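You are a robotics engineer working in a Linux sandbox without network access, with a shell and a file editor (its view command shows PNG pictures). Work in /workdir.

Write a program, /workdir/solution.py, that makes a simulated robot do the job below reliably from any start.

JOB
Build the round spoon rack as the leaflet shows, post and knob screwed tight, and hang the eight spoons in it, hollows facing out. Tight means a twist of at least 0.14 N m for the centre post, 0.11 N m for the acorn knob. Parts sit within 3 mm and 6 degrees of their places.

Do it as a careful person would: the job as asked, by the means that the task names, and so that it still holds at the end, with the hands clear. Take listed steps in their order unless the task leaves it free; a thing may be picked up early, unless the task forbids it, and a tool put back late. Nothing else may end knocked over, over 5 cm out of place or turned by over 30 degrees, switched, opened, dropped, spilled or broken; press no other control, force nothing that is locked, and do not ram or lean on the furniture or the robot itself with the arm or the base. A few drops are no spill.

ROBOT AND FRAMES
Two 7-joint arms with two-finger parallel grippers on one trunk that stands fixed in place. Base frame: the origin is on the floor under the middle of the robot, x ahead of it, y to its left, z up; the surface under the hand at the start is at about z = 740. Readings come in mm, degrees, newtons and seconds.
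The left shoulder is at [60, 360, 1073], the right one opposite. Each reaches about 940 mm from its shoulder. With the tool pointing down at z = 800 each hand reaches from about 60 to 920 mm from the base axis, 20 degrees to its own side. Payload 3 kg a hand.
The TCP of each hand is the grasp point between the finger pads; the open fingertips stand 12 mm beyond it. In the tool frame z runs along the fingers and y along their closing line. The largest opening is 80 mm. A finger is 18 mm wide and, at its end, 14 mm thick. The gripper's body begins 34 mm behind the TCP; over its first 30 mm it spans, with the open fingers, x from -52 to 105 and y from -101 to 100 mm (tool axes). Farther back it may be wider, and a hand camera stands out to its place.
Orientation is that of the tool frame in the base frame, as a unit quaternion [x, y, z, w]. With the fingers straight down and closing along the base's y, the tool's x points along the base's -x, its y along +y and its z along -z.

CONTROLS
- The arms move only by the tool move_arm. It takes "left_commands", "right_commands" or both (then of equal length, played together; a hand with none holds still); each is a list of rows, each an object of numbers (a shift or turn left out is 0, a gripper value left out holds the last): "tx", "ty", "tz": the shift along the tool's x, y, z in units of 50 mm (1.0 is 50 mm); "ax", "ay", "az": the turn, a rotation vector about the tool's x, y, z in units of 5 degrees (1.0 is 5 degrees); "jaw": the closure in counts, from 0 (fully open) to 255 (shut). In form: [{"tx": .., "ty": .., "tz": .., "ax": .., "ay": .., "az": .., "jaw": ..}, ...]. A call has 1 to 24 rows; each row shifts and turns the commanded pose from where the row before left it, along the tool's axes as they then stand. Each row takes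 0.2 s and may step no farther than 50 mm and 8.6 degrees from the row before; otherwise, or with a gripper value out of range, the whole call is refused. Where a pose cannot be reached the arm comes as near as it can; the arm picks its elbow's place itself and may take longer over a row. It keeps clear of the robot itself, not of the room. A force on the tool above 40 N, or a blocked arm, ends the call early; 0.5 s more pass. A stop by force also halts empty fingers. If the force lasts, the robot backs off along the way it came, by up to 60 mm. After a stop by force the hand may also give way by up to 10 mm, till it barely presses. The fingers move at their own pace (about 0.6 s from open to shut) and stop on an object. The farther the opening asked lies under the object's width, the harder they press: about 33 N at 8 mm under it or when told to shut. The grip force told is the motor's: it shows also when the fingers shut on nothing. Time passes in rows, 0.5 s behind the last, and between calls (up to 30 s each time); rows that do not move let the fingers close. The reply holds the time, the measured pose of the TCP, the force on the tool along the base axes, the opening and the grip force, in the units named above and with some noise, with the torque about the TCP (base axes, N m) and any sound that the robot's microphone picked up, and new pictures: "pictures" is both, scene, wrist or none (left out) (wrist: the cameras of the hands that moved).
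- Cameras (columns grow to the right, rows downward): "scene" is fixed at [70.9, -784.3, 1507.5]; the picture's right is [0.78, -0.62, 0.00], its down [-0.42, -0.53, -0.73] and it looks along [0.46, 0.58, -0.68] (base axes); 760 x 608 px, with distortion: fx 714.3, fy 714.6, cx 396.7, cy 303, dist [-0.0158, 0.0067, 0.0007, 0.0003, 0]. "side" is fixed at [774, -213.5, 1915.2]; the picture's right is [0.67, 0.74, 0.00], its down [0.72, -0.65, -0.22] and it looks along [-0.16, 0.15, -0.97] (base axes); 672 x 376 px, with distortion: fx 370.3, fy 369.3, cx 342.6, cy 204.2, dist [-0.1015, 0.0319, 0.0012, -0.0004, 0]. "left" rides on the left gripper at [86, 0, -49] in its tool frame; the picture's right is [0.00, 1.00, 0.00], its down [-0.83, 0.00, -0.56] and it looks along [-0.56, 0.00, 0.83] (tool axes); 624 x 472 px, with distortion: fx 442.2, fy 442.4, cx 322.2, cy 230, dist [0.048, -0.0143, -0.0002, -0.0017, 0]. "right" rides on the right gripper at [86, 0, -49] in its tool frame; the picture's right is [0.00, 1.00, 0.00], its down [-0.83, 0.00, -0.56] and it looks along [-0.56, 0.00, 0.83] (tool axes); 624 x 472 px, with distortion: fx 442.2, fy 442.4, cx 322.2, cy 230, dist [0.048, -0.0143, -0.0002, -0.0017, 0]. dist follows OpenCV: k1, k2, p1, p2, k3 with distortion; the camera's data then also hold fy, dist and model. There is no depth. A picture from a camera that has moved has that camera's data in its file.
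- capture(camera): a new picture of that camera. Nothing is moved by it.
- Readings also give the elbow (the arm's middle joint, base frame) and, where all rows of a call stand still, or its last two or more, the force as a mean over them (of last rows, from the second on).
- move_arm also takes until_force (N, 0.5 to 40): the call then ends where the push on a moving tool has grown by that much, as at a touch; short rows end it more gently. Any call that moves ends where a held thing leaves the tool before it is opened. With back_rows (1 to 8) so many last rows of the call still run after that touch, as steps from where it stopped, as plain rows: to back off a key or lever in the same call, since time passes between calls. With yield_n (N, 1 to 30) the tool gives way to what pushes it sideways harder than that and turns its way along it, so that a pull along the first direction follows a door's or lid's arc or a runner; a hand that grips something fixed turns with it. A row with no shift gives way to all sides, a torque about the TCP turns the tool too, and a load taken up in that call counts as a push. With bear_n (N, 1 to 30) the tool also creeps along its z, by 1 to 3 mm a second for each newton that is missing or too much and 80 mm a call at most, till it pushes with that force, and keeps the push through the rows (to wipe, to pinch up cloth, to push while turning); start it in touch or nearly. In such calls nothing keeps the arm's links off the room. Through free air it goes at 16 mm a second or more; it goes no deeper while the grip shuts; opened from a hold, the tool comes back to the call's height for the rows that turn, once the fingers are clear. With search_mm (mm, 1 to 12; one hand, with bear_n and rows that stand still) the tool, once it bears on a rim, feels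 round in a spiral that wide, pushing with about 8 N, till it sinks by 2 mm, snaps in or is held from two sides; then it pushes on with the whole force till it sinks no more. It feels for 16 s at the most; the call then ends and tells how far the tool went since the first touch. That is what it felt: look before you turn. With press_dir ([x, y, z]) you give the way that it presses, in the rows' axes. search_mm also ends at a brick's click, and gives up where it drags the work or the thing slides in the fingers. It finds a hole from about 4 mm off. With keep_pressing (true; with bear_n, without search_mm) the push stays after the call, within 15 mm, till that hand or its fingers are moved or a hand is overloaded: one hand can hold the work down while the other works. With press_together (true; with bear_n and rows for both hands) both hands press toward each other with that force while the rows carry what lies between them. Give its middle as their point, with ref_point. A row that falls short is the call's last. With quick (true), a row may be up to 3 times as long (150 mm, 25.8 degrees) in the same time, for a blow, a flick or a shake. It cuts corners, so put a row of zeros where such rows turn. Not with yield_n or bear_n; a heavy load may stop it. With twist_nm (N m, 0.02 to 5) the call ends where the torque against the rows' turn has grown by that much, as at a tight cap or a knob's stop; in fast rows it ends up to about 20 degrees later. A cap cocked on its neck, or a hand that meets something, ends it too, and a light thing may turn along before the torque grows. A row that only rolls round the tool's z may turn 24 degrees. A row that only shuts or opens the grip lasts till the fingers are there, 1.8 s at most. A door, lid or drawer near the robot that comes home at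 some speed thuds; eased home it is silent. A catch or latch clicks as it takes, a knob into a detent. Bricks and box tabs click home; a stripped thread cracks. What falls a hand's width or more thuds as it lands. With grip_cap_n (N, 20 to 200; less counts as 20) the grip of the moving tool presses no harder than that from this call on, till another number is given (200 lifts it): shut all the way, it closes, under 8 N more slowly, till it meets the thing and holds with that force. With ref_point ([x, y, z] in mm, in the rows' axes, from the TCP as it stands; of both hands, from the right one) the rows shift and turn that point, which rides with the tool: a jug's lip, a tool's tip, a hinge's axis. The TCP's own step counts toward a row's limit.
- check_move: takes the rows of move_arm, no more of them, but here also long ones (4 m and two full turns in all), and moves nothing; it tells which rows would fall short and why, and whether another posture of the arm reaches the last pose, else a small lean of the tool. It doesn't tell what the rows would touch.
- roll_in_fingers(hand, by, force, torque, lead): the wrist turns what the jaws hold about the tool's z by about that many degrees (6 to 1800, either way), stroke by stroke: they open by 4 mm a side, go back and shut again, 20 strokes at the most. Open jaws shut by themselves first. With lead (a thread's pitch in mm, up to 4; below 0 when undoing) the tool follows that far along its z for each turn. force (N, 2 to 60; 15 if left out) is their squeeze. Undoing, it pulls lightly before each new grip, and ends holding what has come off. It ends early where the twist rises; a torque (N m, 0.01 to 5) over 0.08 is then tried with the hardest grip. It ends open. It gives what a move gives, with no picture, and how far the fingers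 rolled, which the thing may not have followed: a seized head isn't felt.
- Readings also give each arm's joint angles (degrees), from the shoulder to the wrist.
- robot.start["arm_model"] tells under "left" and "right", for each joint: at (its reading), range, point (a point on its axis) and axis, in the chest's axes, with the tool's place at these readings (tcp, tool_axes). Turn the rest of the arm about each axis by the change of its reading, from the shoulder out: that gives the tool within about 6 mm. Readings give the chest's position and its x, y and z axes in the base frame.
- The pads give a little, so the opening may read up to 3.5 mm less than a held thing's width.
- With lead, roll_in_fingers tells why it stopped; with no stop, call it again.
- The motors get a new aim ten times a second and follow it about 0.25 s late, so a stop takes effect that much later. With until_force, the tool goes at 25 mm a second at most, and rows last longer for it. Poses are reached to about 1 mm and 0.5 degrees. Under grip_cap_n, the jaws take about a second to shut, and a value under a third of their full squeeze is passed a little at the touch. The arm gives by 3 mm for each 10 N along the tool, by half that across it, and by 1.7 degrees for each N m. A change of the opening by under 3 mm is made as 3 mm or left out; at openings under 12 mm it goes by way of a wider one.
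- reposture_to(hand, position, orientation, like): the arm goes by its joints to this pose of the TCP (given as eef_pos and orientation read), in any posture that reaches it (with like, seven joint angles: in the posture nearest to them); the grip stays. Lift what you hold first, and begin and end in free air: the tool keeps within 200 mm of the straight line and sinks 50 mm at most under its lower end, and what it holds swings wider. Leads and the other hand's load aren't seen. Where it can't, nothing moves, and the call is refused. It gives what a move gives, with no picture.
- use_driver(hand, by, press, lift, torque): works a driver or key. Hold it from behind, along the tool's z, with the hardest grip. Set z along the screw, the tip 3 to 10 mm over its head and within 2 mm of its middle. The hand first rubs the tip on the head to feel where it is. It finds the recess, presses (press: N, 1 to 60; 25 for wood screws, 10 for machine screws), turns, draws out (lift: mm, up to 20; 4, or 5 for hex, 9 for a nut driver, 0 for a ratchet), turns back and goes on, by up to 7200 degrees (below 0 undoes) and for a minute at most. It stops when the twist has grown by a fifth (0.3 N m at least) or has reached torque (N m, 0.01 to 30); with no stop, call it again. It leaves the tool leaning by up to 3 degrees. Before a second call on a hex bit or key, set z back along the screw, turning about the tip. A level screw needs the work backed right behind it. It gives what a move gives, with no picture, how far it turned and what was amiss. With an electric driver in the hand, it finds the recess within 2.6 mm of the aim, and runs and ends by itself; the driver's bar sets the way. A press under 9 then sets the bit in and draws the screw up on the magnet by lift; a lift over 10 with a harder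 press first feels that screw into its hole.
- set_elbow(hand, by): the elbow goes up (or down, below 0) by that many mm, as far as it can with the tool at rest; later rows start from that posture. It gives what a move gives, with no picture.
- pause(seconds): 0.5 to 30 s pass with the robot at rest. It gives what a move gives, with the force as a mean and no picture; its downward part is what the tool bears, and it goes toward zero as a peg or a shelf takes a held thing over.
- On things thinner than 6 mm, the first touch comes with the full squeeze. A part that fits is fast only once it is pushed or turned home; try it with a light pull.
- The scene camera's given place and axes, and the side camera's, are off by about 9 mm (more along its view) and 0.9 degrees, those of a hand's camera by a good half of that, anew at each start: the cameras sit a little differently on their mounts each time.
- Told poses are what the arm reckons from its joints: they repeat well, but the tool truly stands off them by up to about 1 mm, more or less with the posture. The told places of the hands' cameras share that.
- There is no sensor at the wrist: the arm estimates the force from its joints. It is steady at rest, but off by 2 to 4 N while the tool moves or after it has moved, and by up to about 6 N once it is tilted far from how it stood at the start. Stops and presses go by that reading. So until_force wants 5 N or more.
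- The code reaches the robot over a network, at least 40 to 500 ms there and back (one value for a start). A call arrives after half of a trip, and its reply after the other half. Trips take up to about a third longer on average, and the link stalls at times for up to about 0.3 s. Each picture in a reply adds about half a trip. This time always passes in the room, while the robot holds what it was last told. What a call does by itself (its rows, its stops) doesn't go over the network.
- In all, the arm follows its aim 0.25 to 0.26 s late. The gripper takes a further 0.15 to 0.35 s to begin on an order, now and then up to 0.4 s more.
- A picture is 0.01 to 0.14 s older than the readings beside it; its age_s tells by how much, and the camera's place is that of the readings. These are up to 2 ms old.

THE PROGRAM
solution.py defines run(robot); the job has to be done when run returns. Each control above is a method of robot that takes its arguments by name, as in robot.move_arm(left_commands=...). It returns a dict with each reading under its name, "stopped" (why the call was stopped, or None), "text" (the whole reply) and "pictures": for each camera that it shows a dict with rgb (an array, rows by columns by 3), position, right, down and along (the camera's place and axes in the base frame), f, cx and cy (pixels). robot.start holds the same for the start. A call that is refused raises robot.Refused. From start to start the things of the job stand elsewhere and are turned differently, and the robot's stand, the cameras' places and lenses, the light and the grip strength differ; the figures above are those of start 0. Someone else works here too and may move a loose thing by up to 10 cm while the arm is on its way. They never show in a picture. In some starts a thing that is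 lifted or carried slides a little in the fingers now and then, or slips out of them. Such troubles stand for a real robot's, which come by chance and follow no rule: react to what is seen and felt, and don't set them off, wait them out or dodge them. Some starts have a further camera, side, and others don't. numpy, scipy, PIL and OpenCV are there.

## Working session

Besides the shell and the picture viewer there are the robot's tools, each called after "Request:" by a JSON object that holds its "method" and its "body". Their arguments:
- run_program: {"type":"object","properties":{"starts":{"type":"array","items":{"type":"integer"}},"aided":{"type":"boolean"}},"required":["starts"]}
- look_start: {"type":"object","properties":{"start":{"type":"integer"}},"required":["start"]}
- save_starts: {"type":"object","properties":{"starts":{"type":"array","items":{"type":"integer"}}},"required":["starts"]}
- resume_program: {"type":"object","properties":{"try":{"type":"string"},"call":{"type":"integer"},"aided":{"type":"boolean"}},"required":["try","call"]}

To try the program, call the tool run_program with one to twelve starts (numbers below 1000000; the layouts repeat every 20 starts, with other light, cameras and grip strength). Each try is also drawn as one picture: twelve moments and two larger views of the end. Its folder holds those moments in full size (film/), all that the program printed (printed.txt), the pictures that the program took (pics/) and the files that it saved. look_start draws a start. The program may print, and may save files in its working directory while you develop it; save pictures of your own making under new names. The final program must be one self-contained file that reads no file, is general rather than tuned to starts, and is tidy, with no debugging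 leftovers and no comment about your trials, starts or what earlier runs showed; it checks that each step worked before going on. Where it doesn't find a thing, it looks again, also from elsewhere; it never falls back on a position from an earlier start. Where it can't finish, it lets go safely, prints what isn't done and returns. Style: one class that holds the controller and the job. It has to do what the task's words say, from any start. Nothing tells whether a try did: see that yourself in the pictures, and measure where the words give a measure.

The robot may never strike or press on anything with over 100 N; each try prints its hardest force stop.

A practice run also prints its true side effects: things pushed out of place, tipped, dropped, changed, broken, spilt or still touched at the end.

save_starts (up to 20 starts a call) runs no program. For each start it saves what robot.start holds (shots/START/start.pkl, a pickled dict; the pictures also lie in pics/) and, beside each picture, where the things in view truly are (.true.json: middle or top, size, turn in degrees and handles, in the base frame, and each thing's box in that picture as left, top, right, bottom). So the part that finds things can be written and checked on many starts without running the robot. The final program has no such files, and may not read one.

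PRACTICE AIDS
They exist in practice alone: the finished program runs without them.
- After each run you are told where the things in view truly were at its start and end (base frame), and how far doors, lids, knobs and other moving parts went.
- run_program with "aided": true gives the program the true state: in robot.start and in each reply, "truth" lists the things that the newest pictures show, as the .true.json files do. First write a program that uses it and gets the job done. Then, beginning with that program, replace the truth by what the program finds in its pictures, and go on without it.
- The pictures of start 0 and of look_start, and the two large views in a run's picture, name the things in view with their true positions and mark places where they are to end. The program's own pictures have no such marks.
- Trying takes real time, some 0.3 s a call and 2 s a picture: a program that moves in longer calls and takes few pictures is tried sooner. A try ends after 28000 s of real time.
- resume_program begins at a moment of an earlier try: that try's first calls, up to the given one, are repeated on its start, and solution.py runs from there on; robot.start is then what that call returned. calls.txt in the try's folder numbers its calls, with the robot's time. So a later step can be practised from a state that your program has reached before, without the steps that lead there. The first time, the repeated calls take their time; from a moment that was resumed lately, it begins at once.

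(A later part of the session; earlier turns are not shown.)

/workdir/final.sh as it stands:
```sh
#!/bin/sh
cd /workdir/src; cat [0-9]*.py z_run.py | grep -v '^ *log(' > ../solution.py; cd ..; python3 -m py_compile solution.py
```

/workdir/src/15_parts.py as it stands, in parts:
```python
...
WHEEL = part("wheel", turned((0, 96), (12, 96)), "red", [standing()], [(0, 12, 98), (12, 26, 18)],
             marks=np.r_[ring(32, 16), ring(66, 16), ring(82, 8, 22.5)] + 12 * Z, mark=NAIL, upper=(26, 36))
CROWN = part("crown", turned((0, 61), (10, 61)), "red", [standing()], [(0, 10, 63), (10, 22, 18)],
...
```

```bash
cd /workdir && sed -i 's/mark=NAIL, upper=(26, 36))/mark=NAIL, upper=(27.3, 36))/' src/15_parts.py && ./final.sh && awk 'length>120' solution.py && wc -l solution.py && cat src/60_job.py
```

```text
2000 solution.py

    # ------------------------------------------------------------ fitting parts

    def come_over(self, ways, gates):
        """Carries the held part to a gate (an offset) of the best of the ways (cost, target, heading) in.

        Gives the number of that way.
        """
        options = []
        for cost, target, heading in ways:
            place, axes = self.tool_for(RIGHT, target, heading)
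            options += [(cost + rank / 2, [(place + offset, axes) for offset in (target[1] @ gate, gate[2] / 2 * Z, 0)])
                        for rank, gate in enumerate(gates)]
        return self.reach(RIGHT, options) // len(gates)

    def insert(self, target, heading, depth, force, offset):
        """Sets the held part into its place, which it enters depth mm higher; gives the way that is left."""
        point, (_, axes) = self.held[RIGHT].pose[0], self.tool_for(RIGHT, target, heading)
        aim = self.home_in(RIGHT, point, target[0] + axes @ offset + depth * Z, axes, (11, 7, 3)) - depth * Z
        gap = self.lower(RIGHT, aim, 8)
        if force > 8 and gap < ENTERED * depth:
            gap = self.lower(RIGHT, aim, force)
        return gap

    def fit_in(self, seat, heading, depth, force):
        """Tries the held part at its seat on the rack, measuring both anew each time, till it enters.

        Gives the way that is left.
        """
        for offset in TRIALS:
            place, axes = self.tool_for(RIGHT, chained(self.rack, seat), heading)
            if not self.move(RIGHT, place + (depth + 18) * Z, axes, step=15, rest=1, until_force=14):
                self.shift(RIGHT, 30 * Z, step=15)
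                break
            self.see_load(RIGHT, self.check_rack())
            gap = self.insert(chained(self.rack, seat), heading, depth, force, offset)
            if gap < ENTERED * depth:
                return gap
            self.shift(RIGHT, (depth - gap + 8) * Z, step=10)
        raise Trouble(f"the {self.held[RIGHT].shape.name} does not go into its place")

    def hemmed_in(self, shape):
        """The parts of a kind that are so near the foot that the wheel would keep the hands from them."""
        return [pose for pose in self.loose[shape.name] for foot in self.loose["foot"]
                if length((placed(shape.lower[0] * Z, pose) - foot[0])[:2]) < HAND_ROOM]

    def make_room(self):
        """Stands post and knob up, and gets them and the spoons out from under the place of the wheel."""
        self.upend(KNOB)
        self.upend(POST)
        self.empty_hands()
        for shape in (POST, KNOB, SPOON, SPOON, SPOON):
            if self.stale or not self.loose["foot"]:
                self.search(FOOT, RIGHT, anywhere=True)
            self.bring_near(shape, self.hemmed_in(shape))

    def mount_wheel(self):
        """Sets the large wheel on the stud of the foot."""
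        self.make_room()
        self.park(LEFT)
        self.search(FOOT, RIGHT)
        seat = self.loose["foot"][0][0] + WHEEL_HEIGHT * Z
        headings = range(-60, 61, 20)
        heading = headings[self.reach(RIGHT, [
            (abs(heading) / 30, [(seat + rise * Z, facing(heading)) for rise in (90, 26)]) for heading in headings])]
        match = fit(FOOT, self.loose["foot"][0], [self.look(RIGHT)], [4, 4, 0.3, 0.7, 0.7, 0], (seat, np.eye(3)))
        if not convincing(FOOT, match):
            raise Trouble("the foot is not where it was")
        target = np.r_[placed(WHEEL_HEIGHT * Z, match.pose)[:2], seat[2]], np.eye(3)
        self.fetch(WHEEL)
        self.come_over([(0, target, heading)], [(STUD_LENGTH + 35) * Z])
        for offset in TRIALS[1:]:
            self.see_load(RIGHT, self.look(RIGHT))
            gap = self.insert(target, heading, STUD_LENGTH, 8, offset)
            if abs(gap) < 3:
                self.rack = target[0], turn(Z, heading_of(chained(self.pose(RIGHT), self.held[RIGHT].pose)[1][:, 0]))
                self.built = [(shape, SEATS[shape.name][0]) for shape in (FOOT, WHEEL)]
                self.loose["foot"] = []
                self.let_go(RIGHT, 70, spare=20)
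                return
            self.shift(RIGHT, (STUD_LENGTH + 20 - gap) * Z, step=10)
            if gap < 0:
                break
        raise Trouble("the wheel does not go onto the stud")

    def clear_wheel(self):
        """Takes a spindle off the wheel that has fallen onto it, if one is missing from the table."""
        if self.stale:
            self.take_stock(self.read_views(self.sweep()))
        if len(self.loose["spindle"]) < len(self.open_seats(SPINDLE)):
            view = self.find_rack()
            view.screens = []
            guesses = candidates(SPINDLE, [view], ON_WHEEL, self.rack[0], 100)
            self.bring_near(SPINDLE, recognise(SPINDLE, guesses, [view]))

    def mount_spindle(self):
        """Presses a spindle into the next free hole of the wheel."""
        if not any(self.held.values()):
            self.clear_wheel()
        self.fetch(SPINDLE)
        seat = self.open_seats(SPINDLE)[0]
        inward = heading_of(-self.rack[1] @ seat[0])
        ways = [(abs(skew) / 20, chained(self.rack, seat), inward + skew) for skew in range(-180, 180, 15)]
        gap = self.fit_in(seat, ways[self.come_over(ways, [85 * Z])][2], TENON, 20)
        if gap < -9:
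            raise Trouble("the spindle did not meet the wheel")
        if gap > 1.5:
            match = self.see_load(RIGHT, self.look(RIGHT))
            if not convincing(SPINDLE, match) or length((match.pose[0] - placed(seat[0], self.rack))[:2]) > 4.5:
                self.shift(RIGHT, 80 * Z, step=10)
                if not convincing(SPINDLE, match):
                    self.set_down(RIGHT)
                raise Trouble("the spindle has turned in the fingers")
        self.built.append((SPINDLE, seat))
        self.let_go(RIGHT, 50, spare=11)

    def straighten(self, seat, lean):
        """Draws a spindle upright by shutting the jaws on it over its hole, and presses it home."""
        along, width = SPINDLE.upper
        across = heading_of(self.rack[1] @ lean)
        headings = [(abs(skew) / 10, facing(across + side + skew))
                    for side in (-90, 90) for skew in (0, 15, -15, 30, -30)]
        self.jaws(RIGHT, width + 13)
        grip = seat[0] + (along + 2) * Z
        axes = headings[self.reach(RIGHT, [(cost, [(placed(grip + height * Z, self.rack), axes) for height in (60, 0)])
                                           for cost, axes in headings])][1]
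        self.check_rack()
        aside = self.rack[1] @ lean * max(0, 0.9 - 3 / length(lean))
        aim = self.home_in(RIGHT, np.zeros(3), placed(grip, self.rack) + aside, axes, (22, 12, 4, 0)) - aside
        self.close_on(RIGHT, SPINDLE, chained(self.rack, seat), along, width)
        if aside.any():
            self.move(RIGHT, aim + 2 * Z, step=3)
        self.lower(RIGHT, aim - 5 * aside.any() * Z, 16)
        self.let_go(RIGHT, 50, spare=11)

    def mount_crown(self):
        """Sets the spindles upright and presses the crown onto their tenons."""
        self.empty_hands()
        for _ in range(4):
            leaning = [(seat, lean) for seat, lean in self.count_spindles() if length(lean) > 1.1]
            if self.open_seats(SPINDLE):
                raise Trouble("a spindle is missing from the wheel")
            if not leaning:
                break
            for seat, lean in leaning:
                self.straighten(seat, lean)
        self.fetch(CROWN)
        seat = SEATS["crown"][0]
        ways = [(abs(heading) / 30, chained(self.rack, seat), heading) for heading in range(-60, 61, 15)]
        gap = self.fit_in(seat, ways[self.come_over(ways, [65 * Z])][2], POST.height - 42, 22)
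        if not -7 < gap < 2.2:
            self.shift(RIGHT, (65 - gap) * Z, step=10)
            raise Trouble("the crown does not go down over the spindles")
        self.built.append((CROWN, seat))
        self.let_go(RIGHT, 50, spare=20)

    # ------------------------------------------------------------ screwing

    def wind_back(self, poses, rise):
        """Takes the right hand over the one of the poses from which it can best turn clockwise; gives its number."""
        swings = turn(Z, -np.linspace(0, FIRST_STROKE, 7))
        return self.reach(RIGHT, [(0, [(place + rise * Z, axes)] + [(place, swing @ axes) for swing in swings])
                                  for place, axes in poses])

    def start_thread(self, shape):
        """Sets the post or the knob on its stud and turns it till the thread draws it down."""
        self.upend(shape)
        self.fetch(shape)
        seat, (pitch, _), headings = SEATS[shape.name][0], THREADS[shape.name], range(-180, 180, 15)
        heading = headings[self.wind_back([self.tool_for(RIGHT, chained(self.rack, seat), h) for h in headings], 45)]
        for offset in TRIALS[1:6]:
            self.check_rack()
            target = chained(self.rack, seat)
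            point, (_, axes) = self.held[RIGHT].pose[0], self.tool_for(RIGHT, target, heading)
            aim = self.home_in(RIGHT, point, target[0] + THREAD * Z + axes @ offset, axes, (14, 9, 5))
            self.lower(RIGHT, aim - 3 * Z, 6)
            self.shift(RIGHT, -3 * Z, rest=2)
            top = self.pose(RIGHT)[0][2]
            self.roll(RIGHT, FIRST_STROKE, 12, pitch)
            drawn = top - self.pose(RIGHT)[0][2]
            log("top", top - aim[2], drawn)
            self.shift(RIGHT, 3 * Z)
            if drawn > 0.5 * pitch * FIRST_STROKE / 360 and abs(top - aim[2]) < 5:
                self.built.append((shape, seat))
                self.driven[shape.name] = FIRST_STROKE
                self.let_go(RIGHT, 45)
                return
            self.roll(RIGHT, -FIRST_STROKE - 10, 12, pitch)
            self.shift(RIGHT, 35 * Z, step=10)
        raise Trouble(f"the thread of the {shape.name} does not catch")

    def grip_screw(self, shape, afresh=False):
        """Shuts the right hand on the mounted post or knob."""
        (along, width), (pitch, run) = shape.upper, THREADS[shape.name]
        grip = SEATS[shape.name][0][0] + (along + pitch / 360 * max(0, run - self.driven[shape.name])) * Z
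        if afresh:
            self.park(LEFT)
            self.jaws(RIGHT, width + 14)
            self.wind_back([(placed(grip, self.rack), facing(heading)) for heading in range(-180, 180, 15)], 50)
            self.check_rack()
        self.move(RIGHT, placed(grip, self.rack), step=15, rest=1)
        if not width - 5 < self.jaws(RIGHT, 0) < width + 1.5:
            self.jaws(RIGHT, width + 14)
            raise Trouble(f"the right hand missed the {shape.name}")

    def twist(self):
        """Turns the right hand a little way clockwise and tells whether the rack turned with it."""
        before = self.spun
        self.roll(RIGHT, TWIST, 4)
        self.see_rack(self.look(RIGHT), np.arange(-5, TWIST + 6, 5))
        log("twist", self.spun - before, self.spun)
        return self.spun - before > TWIST / 2

    def press(self, force):
        """Presses down on what the right hand holds, or takes the push off it."""
        self.move(RIGHT, np.r_[self.aim[RIGHT][0][:2], self.pose(RIGHT)[0][2] - force / STIFFNESS], rest=1)

    def tighten(self, shape):
        """Runs the post or the knob down and twists it hard, with a push that keeps the foot from slipping.

        The thread is at its stop when the rack, not pushed, turns with the hand, or when the jaws are forced apart.
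        """
        name, width, (pitch, run) = shape.name, shape.upper[1], THREADS[shape.name]
        self.grip_screw(shape, afresh=True)
        while (stroke := min(240, run - self.driven[name])) > 1:
            self.press(5)
            self.roll(RIGHT, stroke, 16, pitch)
            self.driven[name] += stroke
            self.press(0)
            self.jaws(RIGHT, width + 12)
            self.roll(RIGHT, -stroke, 23.5)
            self.see_rack(self.look(RIGHT), (0, 5, 10, 15))
            self.grip_screw(shape)
        at_stop, widths = False, [self.width(RIGHT)]
        for _ in range(4):
            was_at_stop = at_stop
            for push in (11, 11, 14, 0):
                self.press(push)
                at_stop = self.twist()
                widths.append(self.width(RIGHT))
            if was_at_stop and at_stop or max(widths - np.minimum.accumulate(widths)) > 1.3:
                self.tight.append(name)
                break
        self.jaws(RIGHT, width + 14)
        self.shift(RIGHT, 60 * Z, step=15)
        self.find_rack()
        if name not in self.tight:
            raise Trouble(f"the {name} is not tight yet")

    def turn_rack(self, degrees):
        """Turns the rack clockwise by its knob, taking most of its weight."""
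        goal = self.spun + degrees
        self.grip_screw(KNOB, afresh=True)
        self.shift(RIGHT, 2 * Z)
        for _ in range(int(FIRST_STROKE / TWIST)):
            if self.spun > goal - TWIST / 2:
                break
            self.twist()
        self.shift(RIGHT, -2 * Z)
        self.jaws(RIGHT, KNOB.upper[1] + 14)
        self.shift(RIGHT, 60 * Z, step=15)

    # ------------------------------------------------------------ moving the rack

    def rack_handle(self):
        """The screwed part by which the rack can be lifted, if there is one."""
        shape = KNOB if self.mounted(CROWN) else POST
        return shape if shape.name in self.tight else None

    def carry_rack(self, spots):
        """Lifts the rack over what lies on the table and stands it on the best of the spots (cost, place)."""
        shape = self.rack_handle()
        grip = placed(SEATS[shape.name][0][0] + shape.upper[0] * Z, self.rack)
        ways = [(cost, (spot - grip) * [1, 1, 0], facing(heading))
                for cost, spot in spots for heading in range(-90, 91, 30)]
        self.park(LEFT)
        self.jaws(RIGHT, shape.upper[1] + 14)
        offset = ways[self.reach(RIGHT, [(cost, [(grip + way, axes) for way in (50 * Z, 0, offset + 50 * Z, offset)])
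                                         for cost, offset, axes in ways])][1]
        self.check_rack()
        self.grip_screw(shape)
        start = self.aim[RIGHT][0]
        if self.shift(RIGHT, 52 * Z, step=6):
            self.shift(RIGHT, offset, step=8, rest=1, until_force=10)
        if self.width(RIGHT) > shape.upper[1] - 8:
            self.move(RIGHT, np.r_[self.aim[RIGHT][0][:2], start[2] - 1], step=4, rest=1)
        self.rack = self.rack[0] + (self.aim[RIGHT][0] - start) * [1, 1, 0], self.rack[1]
        self.jaws(RIGHT, shape.upper[1] + 14)
        self.shift(RIGHT, 60 * Z, step=15)
        self.find_rack()

    def set_rack_aside(self, point):
        """Stands the rack on bare table, far enough from a point near it for a hand to get down there."""
        if not self.rack_handle() or length((point - self.rack[0])[:2]) > HAND_ROOM + 40:
            return
        places = GROUND[::8, ::8][self.room[::8, ::8] > FOOT.radius + 6]
        for solid in self.solids(but=("rack",)):
            spare = FOOT.radius + 10 if solid.centre[2] < TABLE + 25 else WHEEL.radius + 60
            places = places[distance_to(solid, places + (solid.centre[2] - TABLE) * Z) > spare]
        far, away = (length((places - other)[:, :2]) for other in (self.rack[0], point))
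        cost = far / 60 + np.maximum(0, HAND_ROOM + 60 - away) / 15
        spots = [(cost[number], places[number]) for number in np.argsort(cost)[:40:3] if away[number] > HAND_ROOM - 30]
        if spots:
            self.home = self.home or self.rack
            self.carry_rack(spots)

    def put_rack_back(self):
        if self.home and length(self.rack[0] - self.home[0]) > 15:
            self.empty_hands()
            self.carry_rack([(0, self.home[0])])
            if length(self.rack[0] - self.home[0]) > 15:
                raise Trouble("the rack is not back in its place")
        self.home = None

    # ------------------------------------------------------------ the spoons

    def near_slots(self, turns):
        """For each clockwise turn of the rack, the free slots that the right hand could then serve."""
        headings = np.arange(-210, -14, 15)
        grip = placed(SPOON.upper[0] * Z, SEATS["spoon"][0])
        options = [(0, [(self.rack[0] + turn(Z, heading) @ (grip + way), facing(heading + 180)) for way in (gate, 0)])
                   for heading, gate in product(headings, GATES)]
        served = np.unique([headings[number // len(GATES)]
                            for cost, number, _ in self.rate(RIGHT, options, but=(LEFT,)) if cost < 14])
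        return [[seat for seat in self.open_seats(SPOON)
                 if np.sum(np.abs(wrapped(heading_of(self.rack[1] @ seat[0]) - angle - served)) <= 15) > 1]
                for angle in turns]

    def hang_spoon(self):
        """Hangs a spoon in a free slot with its hollow outward, or first turns a free slot into reach."""
        turns = np.arange(0, FIRST_STROKE, TWIST)
        slots = self.near_slots(turns)
        if not slots[0] and not any(self.held.values()):
            counts = np.array([len(seats) for seats in slots])
            self.turn_rack(turns[np.convolve(counts, [1, 3, 1], "same").argmax()])
            return self.review()
        self.fetch(SPOON)
        seats = slots[0] or self.open_seats(SPOON)
        seat = seats[self.come_over([(0, chained(self.rack, seat), 0) for seat in seats], GATES)]
        gap = self.fit_in(seat, 0, HANDLE, 8)
        if abs(gap) > 6:
            self.shift(RIGHT, (HANDLE + 20 - gap) * Z, step=15)
            raise Trouble("the spoon does not go down into its slot")
        self.let_go(RIGHT, 55, spare=11)
        self.square_spoon(seat)
        self.built.append((SPOON, seat))

    def square_spoon(self, seat):
        """Looks from over a slot whether a spoon hangs in it, and turns it till its hollow faces straight out."""
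        for _ in range(4):
            view, target = self.check_rack(), chained(self.rack, seat)
            guesses = [(0, angle * Z) for angle in (0, 12, -12)]
            match = match_tilted(SPOON, target, view, HANDLE, guesses, [1, 1, 3, 3, 3, 4])
            askew = bearing(relative(target, match.pose))
            log("hung", match.outline, relative(target, match.pose))
            if match.outline < 0.35:
                self.stale = True
                raise Trouble("the spoon does not hang in its slot")
            if abs(askew) < 3:
                return
            pose = target[0], target[1] @ turn(Z, askew)
            self.home_in(RIGHT, np.zeros(3), *self.takes(SPOON, 0, pose)[0][1][1], (40, 10, 0))
            self.close_on(RIGHT, SPOON, pose, *SPOON.upper)
            self.move(RIGHT, *self.tool_for(RIGHT, target, 0), rest=1)
            self.let_go(RIGHT, 55, spare=11)
        raise Trouble("the spoon hangs askew in its slot")

    # ------------------------------------------------------------ the job

    def steps_left(self):
        """The steps (name, action) of the leaflet that are not done yet, in their order."""
        steps = [
            (self.calibrated, "survey the table", self.survey),
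            (self.mounted(WHEEL), "set the large wheel on the foot", self.mount_wheel),
            (self.mounted(POST), "start the centre post", lambda: self.start_thread(POST)),
            ("post" in self.tight, "tighten the centre post", lambda: self.tighten(POST)),
            (not self.home, "put the rack back", self.put_rack_back),
            (not self.open_seats(SPINDLE), "set the spindles", self.mount_spindle),
            (self.mounted(CROWN), "press the crown on", self.mount_crown),
            (self.mounted(KNOB), "start the knob", lambda: self.start_thread(KNOB)),
            ("knob" in self.tight, "tighten the knob", lambda: self.tighten(KNOB)),
            (not self.open_seats(SPOON), "hang the spoons", self.hang_spoon)]
        return [(name, action) for done, name, action in steps if not done]

    def review(self):
        """Looks where the rack is and what it holds: it may have been nudged, or a part have dropped into place."""
        known = self.mounted(SPOON)
        if "knob" in self.tight:
            self.count_spoons()
        elif self.mounted(CROWN):
            self.find_rack()
        else:
            self.count_spindles()
        for seat in self.mounted(SPOON):
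            if all(seat is not other for other in known):
                self.jaws(RIGHT, SPOON.upper[1] + 10)
                self.reach(RIGHT, self.takes(SPOON, 0, chained(self.rack, seat), hover=33))
                self.square_spoon(seat)

    def back_off(self):
        """Lets go of the rack and lifts each hand that is down among the things."""
        for hand in (RIGHT, LEFT):
            if not self.held[hand] and self.now[hand + "_grip_force"] > 5:
                self.jaws(hand, self.width(hand) + 12)
            if self.clearance(hand, self.posture(hand)[None], self.carried(hand), but=(RIGHT,))[0] < 20:
                self.shift(hand, 70 * Z, step=15)

    def attempt(self, action):
        """Does one step and tells whether it worked."""
        for step in (action, self.back_off):
            try:
                step()
                return step is action
            except (Trouble, self.robot.Refused, ValueError, LookupError) as trouble:
                print(f"Trouble: {trouble}.")
        return False

    def do_job(self):
        """Works through the leaflet, trying a failed step anew, and ends with both hands empty and clear."""
        failures = most = 0
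        for _ in range(120):
            if not self.steps_left() or failures == 12:
                break
            if not self.attempt(self.steps_left()[0][1]):
                failures += 1
                if failures % 3 == 0:
                    self.attempt(self.empty_hands)
                if self.rack and not self.held[RIGHT]:
                    self.attempt(self.review)
            if len(self.built) > most:
                failures, most = 0, len(self.built)
        for hand in HANDS:
            if self.held[hand]:
                self.attempt(lambda: self.set_down(hand))
        for hand in HANDS:
            self.attempt(lambda: self.park(hand))
        left = [name for name, _ in self.steps_left()]
        print("Not done: " + "; ".join(left) + "." if left else "The rack is built and its eight spoons hang in it.")
```

```bash
cd /workdir && cat src/00_head.py src/50_hands.py
```

```text
"""Builds the round spoon rack with two arms and hangs its eight spoons."""
from contextlib import suppress
from itertools import product
from types import SimpleNamespace as Record

import cv2
import numpy as np
from scipy import ndimage
from scipy.spatial import cKDTree
from scipy.spatial.distance import cdist
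from scipy.spatial.transform import Rotation

# Lengths are in mm, angles in degrees, forces in N. A pose is a pair: position, matrix of axes.
X, Y, Z = np.eye(3)
LEFT, RIGHT = HANDS = "left", "right"
OTHER = {LEFT: RIGHT, RIGHT: LEFT}
TABLE = 740.0
WORKSPACE, EXTENT, CELL = np.array([610.0, -30.0, TABLE]), (410, 770), 2

# The hand camera in the tool frame, and the lean of the tool at which it looks straight down.
LENS = np.array([86.0, 0.0, -49.0])
PLUMB = 34.2
# The edge of the fingertips that is nearest to the camera.
FINGER_EDGE = np.array([9.0, 0.0, 12.0])
STIFFNESS = 1.7
JOINT_COST = np.array([3, 3, 2, 2, 1, 1, 0.5])
# How far from its limits each joint should stay, and how far the elbow may swing out.
JOINT_MARGIN = np.array([25, 25, 25, 10, 25, 25, 25])
ELBOW_SWING = 65.0
# How far over the table from its shoulder a hand gets with ease.
EASY_REACH = 720.0
LOAD_PLAY = [1, 0.7, 1.5, 1, 3, 2]

    # ------------------------------------------------------------ taking, passing and setting down

    def close_on(self, hand, shape, pose, along, width, spare=1.5):
        """Shuts the jaws on a part, which they centre and square between them, and checks that they hold it."""
        found = self.jaws(hand, 0)
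        if self.now["stopped"] or not width - 7 < found < width + spare:
            self.jaws(hand, max(found, width) + 14)
            raise Trouble(f"the {hand} hand missed the {shape.name}")
        inside = relative(self.pose(hand), pose)
        pivot, axes = placed(along * Z, inside) * [1, 0, 1], inside[1]
        _, broadside, endwise = (axes * axes[1]).T
        across = unit(broadside if shape is SPOON else max(endwise, Y - endwise, key=length))
        axes = turn(np.cross(across, Y), np.degrees(1)) @ axes
        inside = pivot - along * axes[:, 2], axes
        self.held[hand] = Record(shape=shape, pose=inside, taken=inside, pivot=pivot, width=found, rest=pose,
                                 bumped=False)

    def let_go(self, hand, lift, spare=14):
        self.held[hand], width = None, self.held[hand].width
        self.jaws(hand, width + spare)
        self.shift(hand, lift * Z, step=15)

    def grips(self, shape, pose, leans, skews):
        """The ways (cost, tool axes) to set the hand over a part on the table."""
        if not is_upright(pose):
            rolls = (0, 12, -12) if shape is SPOON and placed(shape.lower[0] * Z, pose)[2] > TABLE + 10 else (0,)
            return [(abs(lean) / 6 + abs(roll) / 5, turn(toward(heading), roll) @ facing(heading, lean))
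                    for heading, lean, roll in product(bearing(pose) + skews, leans, rolls)]
        leans = (0, 10, -10, 20, -20, 28) if shape is SPINDLE else (0,)
        return [(abs(heading) / 90 + abs(lean) / 3, facing(heading, lean))
                for heading in wrapped(bearing(pose) + np.arange(22.5, 360, 45)) for lean in leans]

    def obstruction(self, pose, hold, skew):
        """The share of the place for the open fingers beside a lying part that other things take up.

        A part that lies raised is free, but for the ends of a spoon, which rest on the bars of its tray.
        """
        point, out = placed(hold[0] * Z, pose), opening_for(hold[1], skew) / 2
        if is_upright(pose) or point[2] > TABLE + TRAY - 1:
            return float(hold in HOLDS["spoon"])
        tips = brick((-8, -4, 0, 4, 8), np.outer((-1, 1), out + np.arange(1, 14, 3)).ravel(), (0,))
        tips = placed(tips, (point, turn(Z, bearing(pose) + skew)))
        return np.mean((on_ground(self.room, tips) == 0) & (tips[:, 0] > self.table_edge() + 15))

    def grasp(self, hand, shape, pose, hold=None, skew=0):
        """Takes a loose part and lifts it: to use it, or by the given hold (place on its axis, width) to move it.

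        A part that is taken a little askew turns as the jaws shut. A standing post or knob is centred both ways.
        """
        def way_in(pose, axes):
            """The point that is gripped and the way back from it."""
            point = placed(along * Z, pose)
            if upright:
                return point, Z
            fingertips = max(TABLE, point[2] - shape.radius) + 1.5 + np.abs(axes[2]) @ FINGER_EDGE
            return np.r_[point[:2], max(point[2] + 2.5, fingertips)], -axes[:, 2]

        def promising(axes):
            """Whether the grip has not failed twice, and the fingers get to it without touching the rack."""
            point, back = way_in(pose, axes)
            failures = sum(length((spot - point)[:2]) < 8 and abs(across @ axes[:, 1]) > 0.96
                           for spot, across in self.failed_grips)
            out = opening_for(width, skew) / 2 + 7
            fingers = placed(brick((0,), (-out, out), range(3, -90, -10)), (point, axes))
            return failures < 2 and all(distance_to(solid, fingers).min() > 10 for solid in self.solids(but=self.loose))

        upright, askew = is_upright(pose), skew % 90 != 0
        along, width = hold or (shape.upper if upright else shape.lower)
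        hover = shape.height - along + 55 if upright else 85
        swings = range(0, 91, 15) if shape.name in THREADS and upright and not hold else (0,)
        grips = self.grips(shape, pose, *((MOVING_LEANS, [skew, skew + 180]) if hold else (PASSING_LEANS, [0])))
        grips = [(cost, axes) for cost, axes in grips if promising(axes)]
        if not grips:
            raise OutOfReach(f"the {shape.name} cannot be gripped there")
        self.park(OTHER[hand])
        self.jaws(hand, opening_for(width, skew))
        options = [(cost, [(point + way * back, axes) for way in (hover, hover / 2)] +
                    [(point, turn(Z, swing) @ axes) for swing in swings])
                   for cost, axes in grips for point, back in [way_in(pose, axes)]]
        axes = grips[self.reach(hand, options)][1]
        match = match_nearby(shape, pose, self.look(hand))
        if not convincing(shape, match):
            self.failed_grips.append((placed(along * Z, pose), axes[:, 1]))
            self.shift(hand, 60 * way_in(pose, axes)[1])
            self.search(shape, hand, placed(shape.middle, pose))
            raise Trouble(f"the {shape.name} is not where it was")
        self.loose[shape.name] = [match.pose if other is pose else other for other in self.loose[shape.name]]
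        pose, axes = match.pose, turn(Z, wrapped(bearing(match.pose) - bearing(pose), 45)) @ axes
        if shape.mark is NAIL:
            axes = turn(np.cross(Z, pose[1][:, 2]), np.degrees(1)) @ axes
        point, back = way_in(pose, axes)
        self.failed_grips.append((point, axes[:, 1]))
        self.approach(hand, point + (hover - 30) * back, axes)
        self.move(hand, self.home_in(hand, np.zeros(3), point, axes, (14, 6)), step=5, rest=1, until_force=10)
        if askew:
            pose = nudged(pose, np.r_[0 * Z, skew * Z], (point, np.eye(3)))
        self.close_on(hand, shape, pose, along, width, 14 if askew else 1.5)
        self.failed_grips = [(spot, across) for spot, across in self.failed_grips if length(spot - point) > 35]
        if swings[-1]:
            centred, self.held[hand] = chained(self.pose(hand), self.held[hand].pose), None
            self.jaws(hand, width + 18)
            self.roll(hand, -swings[-1])
            self.close_on(hand, shape, centred, along, width)
        self.loose[shape.name] = [other for other in self.loose[shape.name] if other is not match.pose]
        self.shift(hand, 30 * back, step=10)
        self.shift(hand, (75 if upright and shape is SPINDLE else 35) * back, step=25)

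    def tool_for(self, hand, target, heading):
        """The tool pose, as near the heading as the part allows, that holds it upright at the target."""
        held = self.held[hand]
        wanted = heading_of((target[1].T @ facing(heading) @ held.pose[1])[:, 0])
        axes = target[1] @ turn(Z, held.shape.step * np.round(wanted / held.shape.step)) @ held.pose[1].T
        return target[0] - axes @ held.pose[0], axes

    def room_at(self, points):
        """How far the bare table extends around each of the points."""
        return np.min([on_ground(self.room, points)] +
                      [distance_to(solid, points * [1, 1, 0] + solid.centre[2] * Z) for solid in self.solids()], 0)

    def free_spots(self, radius, near, hands):
        """Well spread places (cost, spot) on the bare table with that much room, and with room for the hands."""
        places = GROUND[::6, ::6].reshape(-1, 3)
        places = places[self.room_at(places) > radius]
        cramp = np.zeros(len(places))
        for solid in self.solids():
            cramp = np.maximum(cramp, (125 - distance_to(solid, places + 80 * Z)) * (solid.centre[2] > TABLE + 30))
        for axis, _ in filter(None, (self.rack, self.home, *self.loose["foot"])):
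            cramp += np.maximum(0, HAND_ROOM + 35 - length((places - axis)[:, :2]))
        for hand in hands:
            cramp += np.maximum(0, length((places - self.arm[hand].point[1])[:, :2]) - EASY_REACH)
        cost = length((places - near)[:, :2]) / 150 + cramp / 12
        spots = []
        while np.isfinite(cost).any() and len(spots) < 50:
            spots.append((cost.min(), places[cost.argmin()]))
            cost[length(places - spots[-1][1]) < 40] = np.inf
        return spots

    def put_down(self, hand, near, rests):
        """Lays the held part in one of the ways (cost, height, axes) on a free spot where it can be taken up again.

        A part that touches down early at two spots has turned in the fingers; it is let go where it touches.
        """
        held, upright = self.held[hand], is_upright(rests[0][1:])
        shape = held.shape
        taker, (along, _) = (RIGHT, shape.upper) if upright else (LEFT, shape.lower)
        options, poses = [], []
        for (remoteness, spot), (cost, height, axes) in product(
                self.free_spots(max(shape.radius + 15, 48), near, {hand, taker}), rests):
            pose = np.r_[(spot - axes @ (shape.height / 2 * Z))[:2], height], axes
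            if (room := self.room_at(placed(np.outer((0, 0.25, 0.75, 1), shape.height * Z), pose)).min()) > 20:
                tool = axes @ held.pose[1].T
                down = pose[0] - tool @ held.pose[0]
                poses.append(pose)
                options.append((cost + remoteness + 40 / room, [(down + 70 * Z, tool), (down, tool)]))
        if not options:
            raise Trouble("the table has no free spot")
        retakes = [(0, [(placed(along * Z, pose) + rise * Z, facing(0 if upright else bearing(pose)))
                        for rise in (85, 10)]) for pose in poses]
        costs = {number: cost for cost, number, _ in self.rate(taker, retakes, but=(OTHER[taker],), tries=4)}
        options = [(cost + costs.get(number, 30), way) for number, (cost, way) in enumerate(options)]
        number = self.reach(hand, options)
        down = options[number][1][1][0] + (0 if upright else 4.5) * Z
        self.move(hand, down + 22 * Z, step=5, until_force=14)
        early = self.lower(hand, down, 6) > 8
        if early and not held.bumped:
            held.bumped = True
            self.room = np.minimum(self.room, length(GROUND - placed(shape.middle, poses[number])))
            self.shift(hand, 50 * Z, step=15)
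            return self.put_down(hand, near, rests)
        self.loose[shape.name].insert(0, poses[number])
        self.let_go(hand, shape.height + 10 if upright else 60, spare=20)
        if early:
            self.stale = True
            raise Trouble(f"the {shape.name} met the table sooner than it should")

    def set_down(self, hand):
        """Sets the held part on the table: as it lay, or upright, or at a slant if it is too slim to stand."""
        held, level = self.held[hand], (0 * Z, np.eye(3))
        place, axes = held.rest
        near = np.array([self.table_edge() + 110, -100, TABLE])
        headings = range(-135, 181, 45)
        if not is_upright(held.rest):
            height = min(place[2], TABLE + max(11, held.shape.lower[1] / 2 + 2))
            self.put_down(hand, np.array([480, 60, TABLE]), [
                (abs(heading + 30) / 60, height, turn(Z, heading - heading_of(axes[:, 2])) @ axes)
                for heading in range(-120, 61, 30)])
        elif held.shape.shade == "pale":
            tip = held.pose[0]
            slant = np.degrees(np.arccos(min(1, 52 / length(tip))) - np.arctan2(tip[0], tip[2]))
            self.put_down(hand, near, [(0, TABLE + 2, facing(heading, slant) @ held.pose[1]) for heading in headings])
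            self.stale = True
        else:
            self.put_down(hand, near, [(abs(heading) / 90, TABLE, self.tool_for(hand, level, heading)[1] @ held.pose[1])
                                       for heading in headings])

    def empty_hands(self, but=None):
        for hand in HANDS:
            if self.held[hand] and self.held[hand].shape is not but:
                self.set_down(hand)

    def bring_near(self, shape, poses, limit=0.1):
        """Moves one of these parts to a free spot, and tells whether a grip with so little obstruction was in reach."""
        ways = [(self.obstruction(pose, hold, skew), pose, hold, skew)
                for pose in poses for hold, skew in holds_of(shape, pose)]
        for (obstruction, pose, hold, skew), hand in product(sorted(ways, key=lambda way: round(way[0], 1)), HANDS):
            if obstruction <= limit:
                with suppress(OutOfReach):
                    self.grasp(hand, shape, pose, hold, skew)
            if self.held[hand]:
                self.set_down(hand)
                return True
        return False

    def rake(self, shape, pose):
        """Draws a lying part that no grip can get at into the open, with the fingertips set down behind it."""
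        def stroke(pose, hold, side, lean):
            out, axes = toward(bearing(pose) + side), facing(bearing(pose) - side, lean)
            behind = np.r_[placed(hold[0] * Z, pose)[:2], TABLE + 1.5] - (hold[1] / 2 + 3) * out
            room = self.room_at(behind + np.outer((45, 80), out)).min()
            cost = (400 / room if room > 15 else np.inf) + abs(lean) / 10 + 2 * (hold is not shape.lower)
            return cost, [(behind - axes @ FINGER_EDGE + way, axes) for way in (70 * Z + 20 * out, 0, 70 * out)]

        ways = list(product([shape.lower] + HOLDS[shape.name], (-90, 90), (0, -14, -20, -26)))
        for hand in HANDS:
            with suppress(OutOfReach):
                self.park(OTHER[hand])
                self.jaws(hand, 0)
                way = ways[self.reach(hand, [stroke(pose, *way) for way in ways], but=(shape.name,))]
                match = match_nearby(shape, pose, self.look(hand))
                _, (down, axes), (end, _) = stroke(match.pose if convincing(shape, match) else pose, *way)[1]
                self.move(hand, self.home_in(hand, np.zeros(3), down, axes, (25, 12)), step=3, rest=1, until_force=6)
                self.move(hand, down + 0.05 * (end - down))
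                self.move(hand, end, step=5, until_force=12)
                self.shift(hand, 70 * Z, step=15)
                return self.search(shape, hand, anywhere=True)

    def draw_out(self, shape):
        """Brings a part into reach, with the rack set aside meanwhile if that is in the way."""
        poses = self.loose[shape.name]
        if not self.bring_near(shape, poses):
            with suppress(OutOfReach):
                self.set_rack_aside(placed(shape.height / 2 * Z, poses[0]))
            if not self.bring_near(shape, poses, limit=1) and not is_upright(poses[0]):
                self.rake(shape, poses[0])
                self.bring_near(shape, self.loose[shape.name])
            self.put_rack_back()

    def present(self, heights):
        """Holds the left hand's part upright, well over the table, for the right one; gives the fingers' heading."""
        held = self.held[LEFT]
        edge, options, takes = self.table_edge(), [], []
        spots = product((70, 140, 210, 280), (0, 100, 200, 300), heights)
        for (inward, y, z), heading, tilt in product(spots, (-130, -105, -80), (0, 12)):
            axes = turn(Z, heading_of((facing(heading, -90) @ held.pose[1])[:, 0])) @ held.pose[1].T
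            place, axes = np.array([edge + inward, y, z]), turn(toward(heading - 90), tilt) @ axes
            cost = (z - heights[0]) / 30 + max(0, 210 - inward) / 25 + y / 150 + tilt / 6
            options.append((cost, [(place, axes), (place - 90 * axes[:, 2], axes)]))
            takes.append((heading, self.takes(held.shape, heading, chained((place, axes), held.pose), 80)))
        best = self.rate(LEFT, options, but=(RIGHT,), tries=5)[:80]
        ways = [(cost, takes[number][1][0][1]) for cost, number, _ in best]
        pairs = [best[rank] for _, rank, _ in (self.rate(RIGHT, ways, but=(LEFT,), tries=5) if best else [])]
        for some in (pairs[:6], pairs[6:24]):
            rated = [(cost + taking[0], number, posture) for cost, number, posture in some
                     for taking in self.rate(RIGHT, takes[number][1], beside=posture)[:1] if taking[0] < 16]
            for _, number, posture in sorted(rated, key=lambda pair: pair[0])[:4]:
                if self.travel(LEFT, posture, options[number][1][0]):
                    return takes[number][0]
        raise OutOfReach(f"the left hand cannot hold the {held.shape.name} out")

    def table_edge(self):
        return GROUND[self.room > 30][:, 0].min() - 30

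    def takes(self, shape, heading, pose, hover=50):
        """The right hand's ways (cost, poses) to take a part from above that the left one points toward the heading."""
        along = max(shape.upper[0], shape.lower[0] + 27)
        point, up = placed(along * Z + RIM * X * (shape is SPOON), pose), pose[1][:, 2]
        backs = [(0, pose[1][:, 0])] if shape is SPOON else [
            (abs(swing) / 20, unit(np.cross(np.cross(up, toward(heading + swing)), up)))
            for swing in (0, 25, -25, 50, -50)]
        return [(cost, [(point + (shape.height - along + hover) * up, axes), (point, axes)])
                for cost, back in backs for axes in [np.array([back, np.cross(back, up), -up]).T]]

    def meet(self):
        """Brings the right hand over the left one's part, higher up if it has to; gives the pose that takes it."""
        held = self.held[LEFT]
        for heights in TABLE + np.array([[175, 220], [260, 300]]):
            with suppress(OutOfReach):
                heading = self.present(heights)
                if held.shape is SPOON:
                    self.see_slide()
                options = self.takes(held.shape, heading, chained(self.pose(LEFT), held.pose))
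                return options[self.reach(RIGHT, options)][1][1]
        raise OutOfReach(f"the hands find no place to pass the {held.shape.name}")

    def hand_over(self):
        """Passes a part that the left hand took lying to the right hand, upright."""
        held, shape = self.held[LEFT], self.held[LEFT].shape
        self.park(RIGHT)
        self.jaws(RIGHT, shape.upper[1] + 20)
        try:
            point, axes = self.meet()
            pose = chained(self.pose(LEFT), held.pose)
            self.move(RIGHT, point - (shape.height - shape.upper[0] + 20) * axes[:, 2], step=20)
            self.home_in(RIGHT, np.zeros(3), point, axes, (10, 0))
            self.close_on(RIGHT, shape, pose, (point - pose[0]) @ pose[1][:, 2], shape.upper[1])
        except Trouble:
            if length(self.pose(RIGHT)[0] - self.pose(LEFT)[0]) < 110:
                self.shift(RIGHT, -70 * self.aim[RIGHT][1][:, 2], step=15)
            self.park(RIGHT)
            self.empty_hands()
            self.stale = True
            raise
        self.held[LEFT] = None
        self.jaws(LEFT, held.width + 22)
        self.shift(LEFT, -90 * self.aim[LEFT][1][:, 2], step=25)
        self.park(LEFT)

    def loose_parts(self, shape):
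        """The poses of the loose parts of a kind, in the order in which they are best taken."""
        if self.stale or not self.loose[shape.name]:
            self.search(shape, RIGHT, anywhere=True)
        return sorted(self.loose[shape.name], key=lambda pose: -pose[0][0] if is_upright(pose) else pose[0][1] - 2000)

    def pick(self, shape):
        """Takes a part of a kind, an upright one with the right hand; tells whether one was in reach."""
        for pose in self.loose_parts(shape):
            if is_upright(pose) or self.obstruction(pose, shape.lower, 0) <= 0.1:
                with suppress(OutOfReach):
                    self.grasp(RIGHT if is_upright(pose) else LEFT, shape, pose)
                    return True
        return False

    def fetch(self, shape):
        """Gets a part upright into the right hand, however it rests."""
        self.empty_hands(but=shape)
        if not any(self.held.values()) and not self.pick(shape):
            self.draw_out(shape)
            if not self.pick(shape):
                raise OutOfReach(f"no hand can get at the {shape.name}")
        if self.held[LEFT]:
            self.hand_over()

    def upend(self, shape):
        """Sees to it that the post or the knob stands on the table."""
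        if self.holds(shape) or not is_upright(self.loose_parts(shape)[0]):
            self.fetch(shape)
            self.set_down(RIGHT)
```

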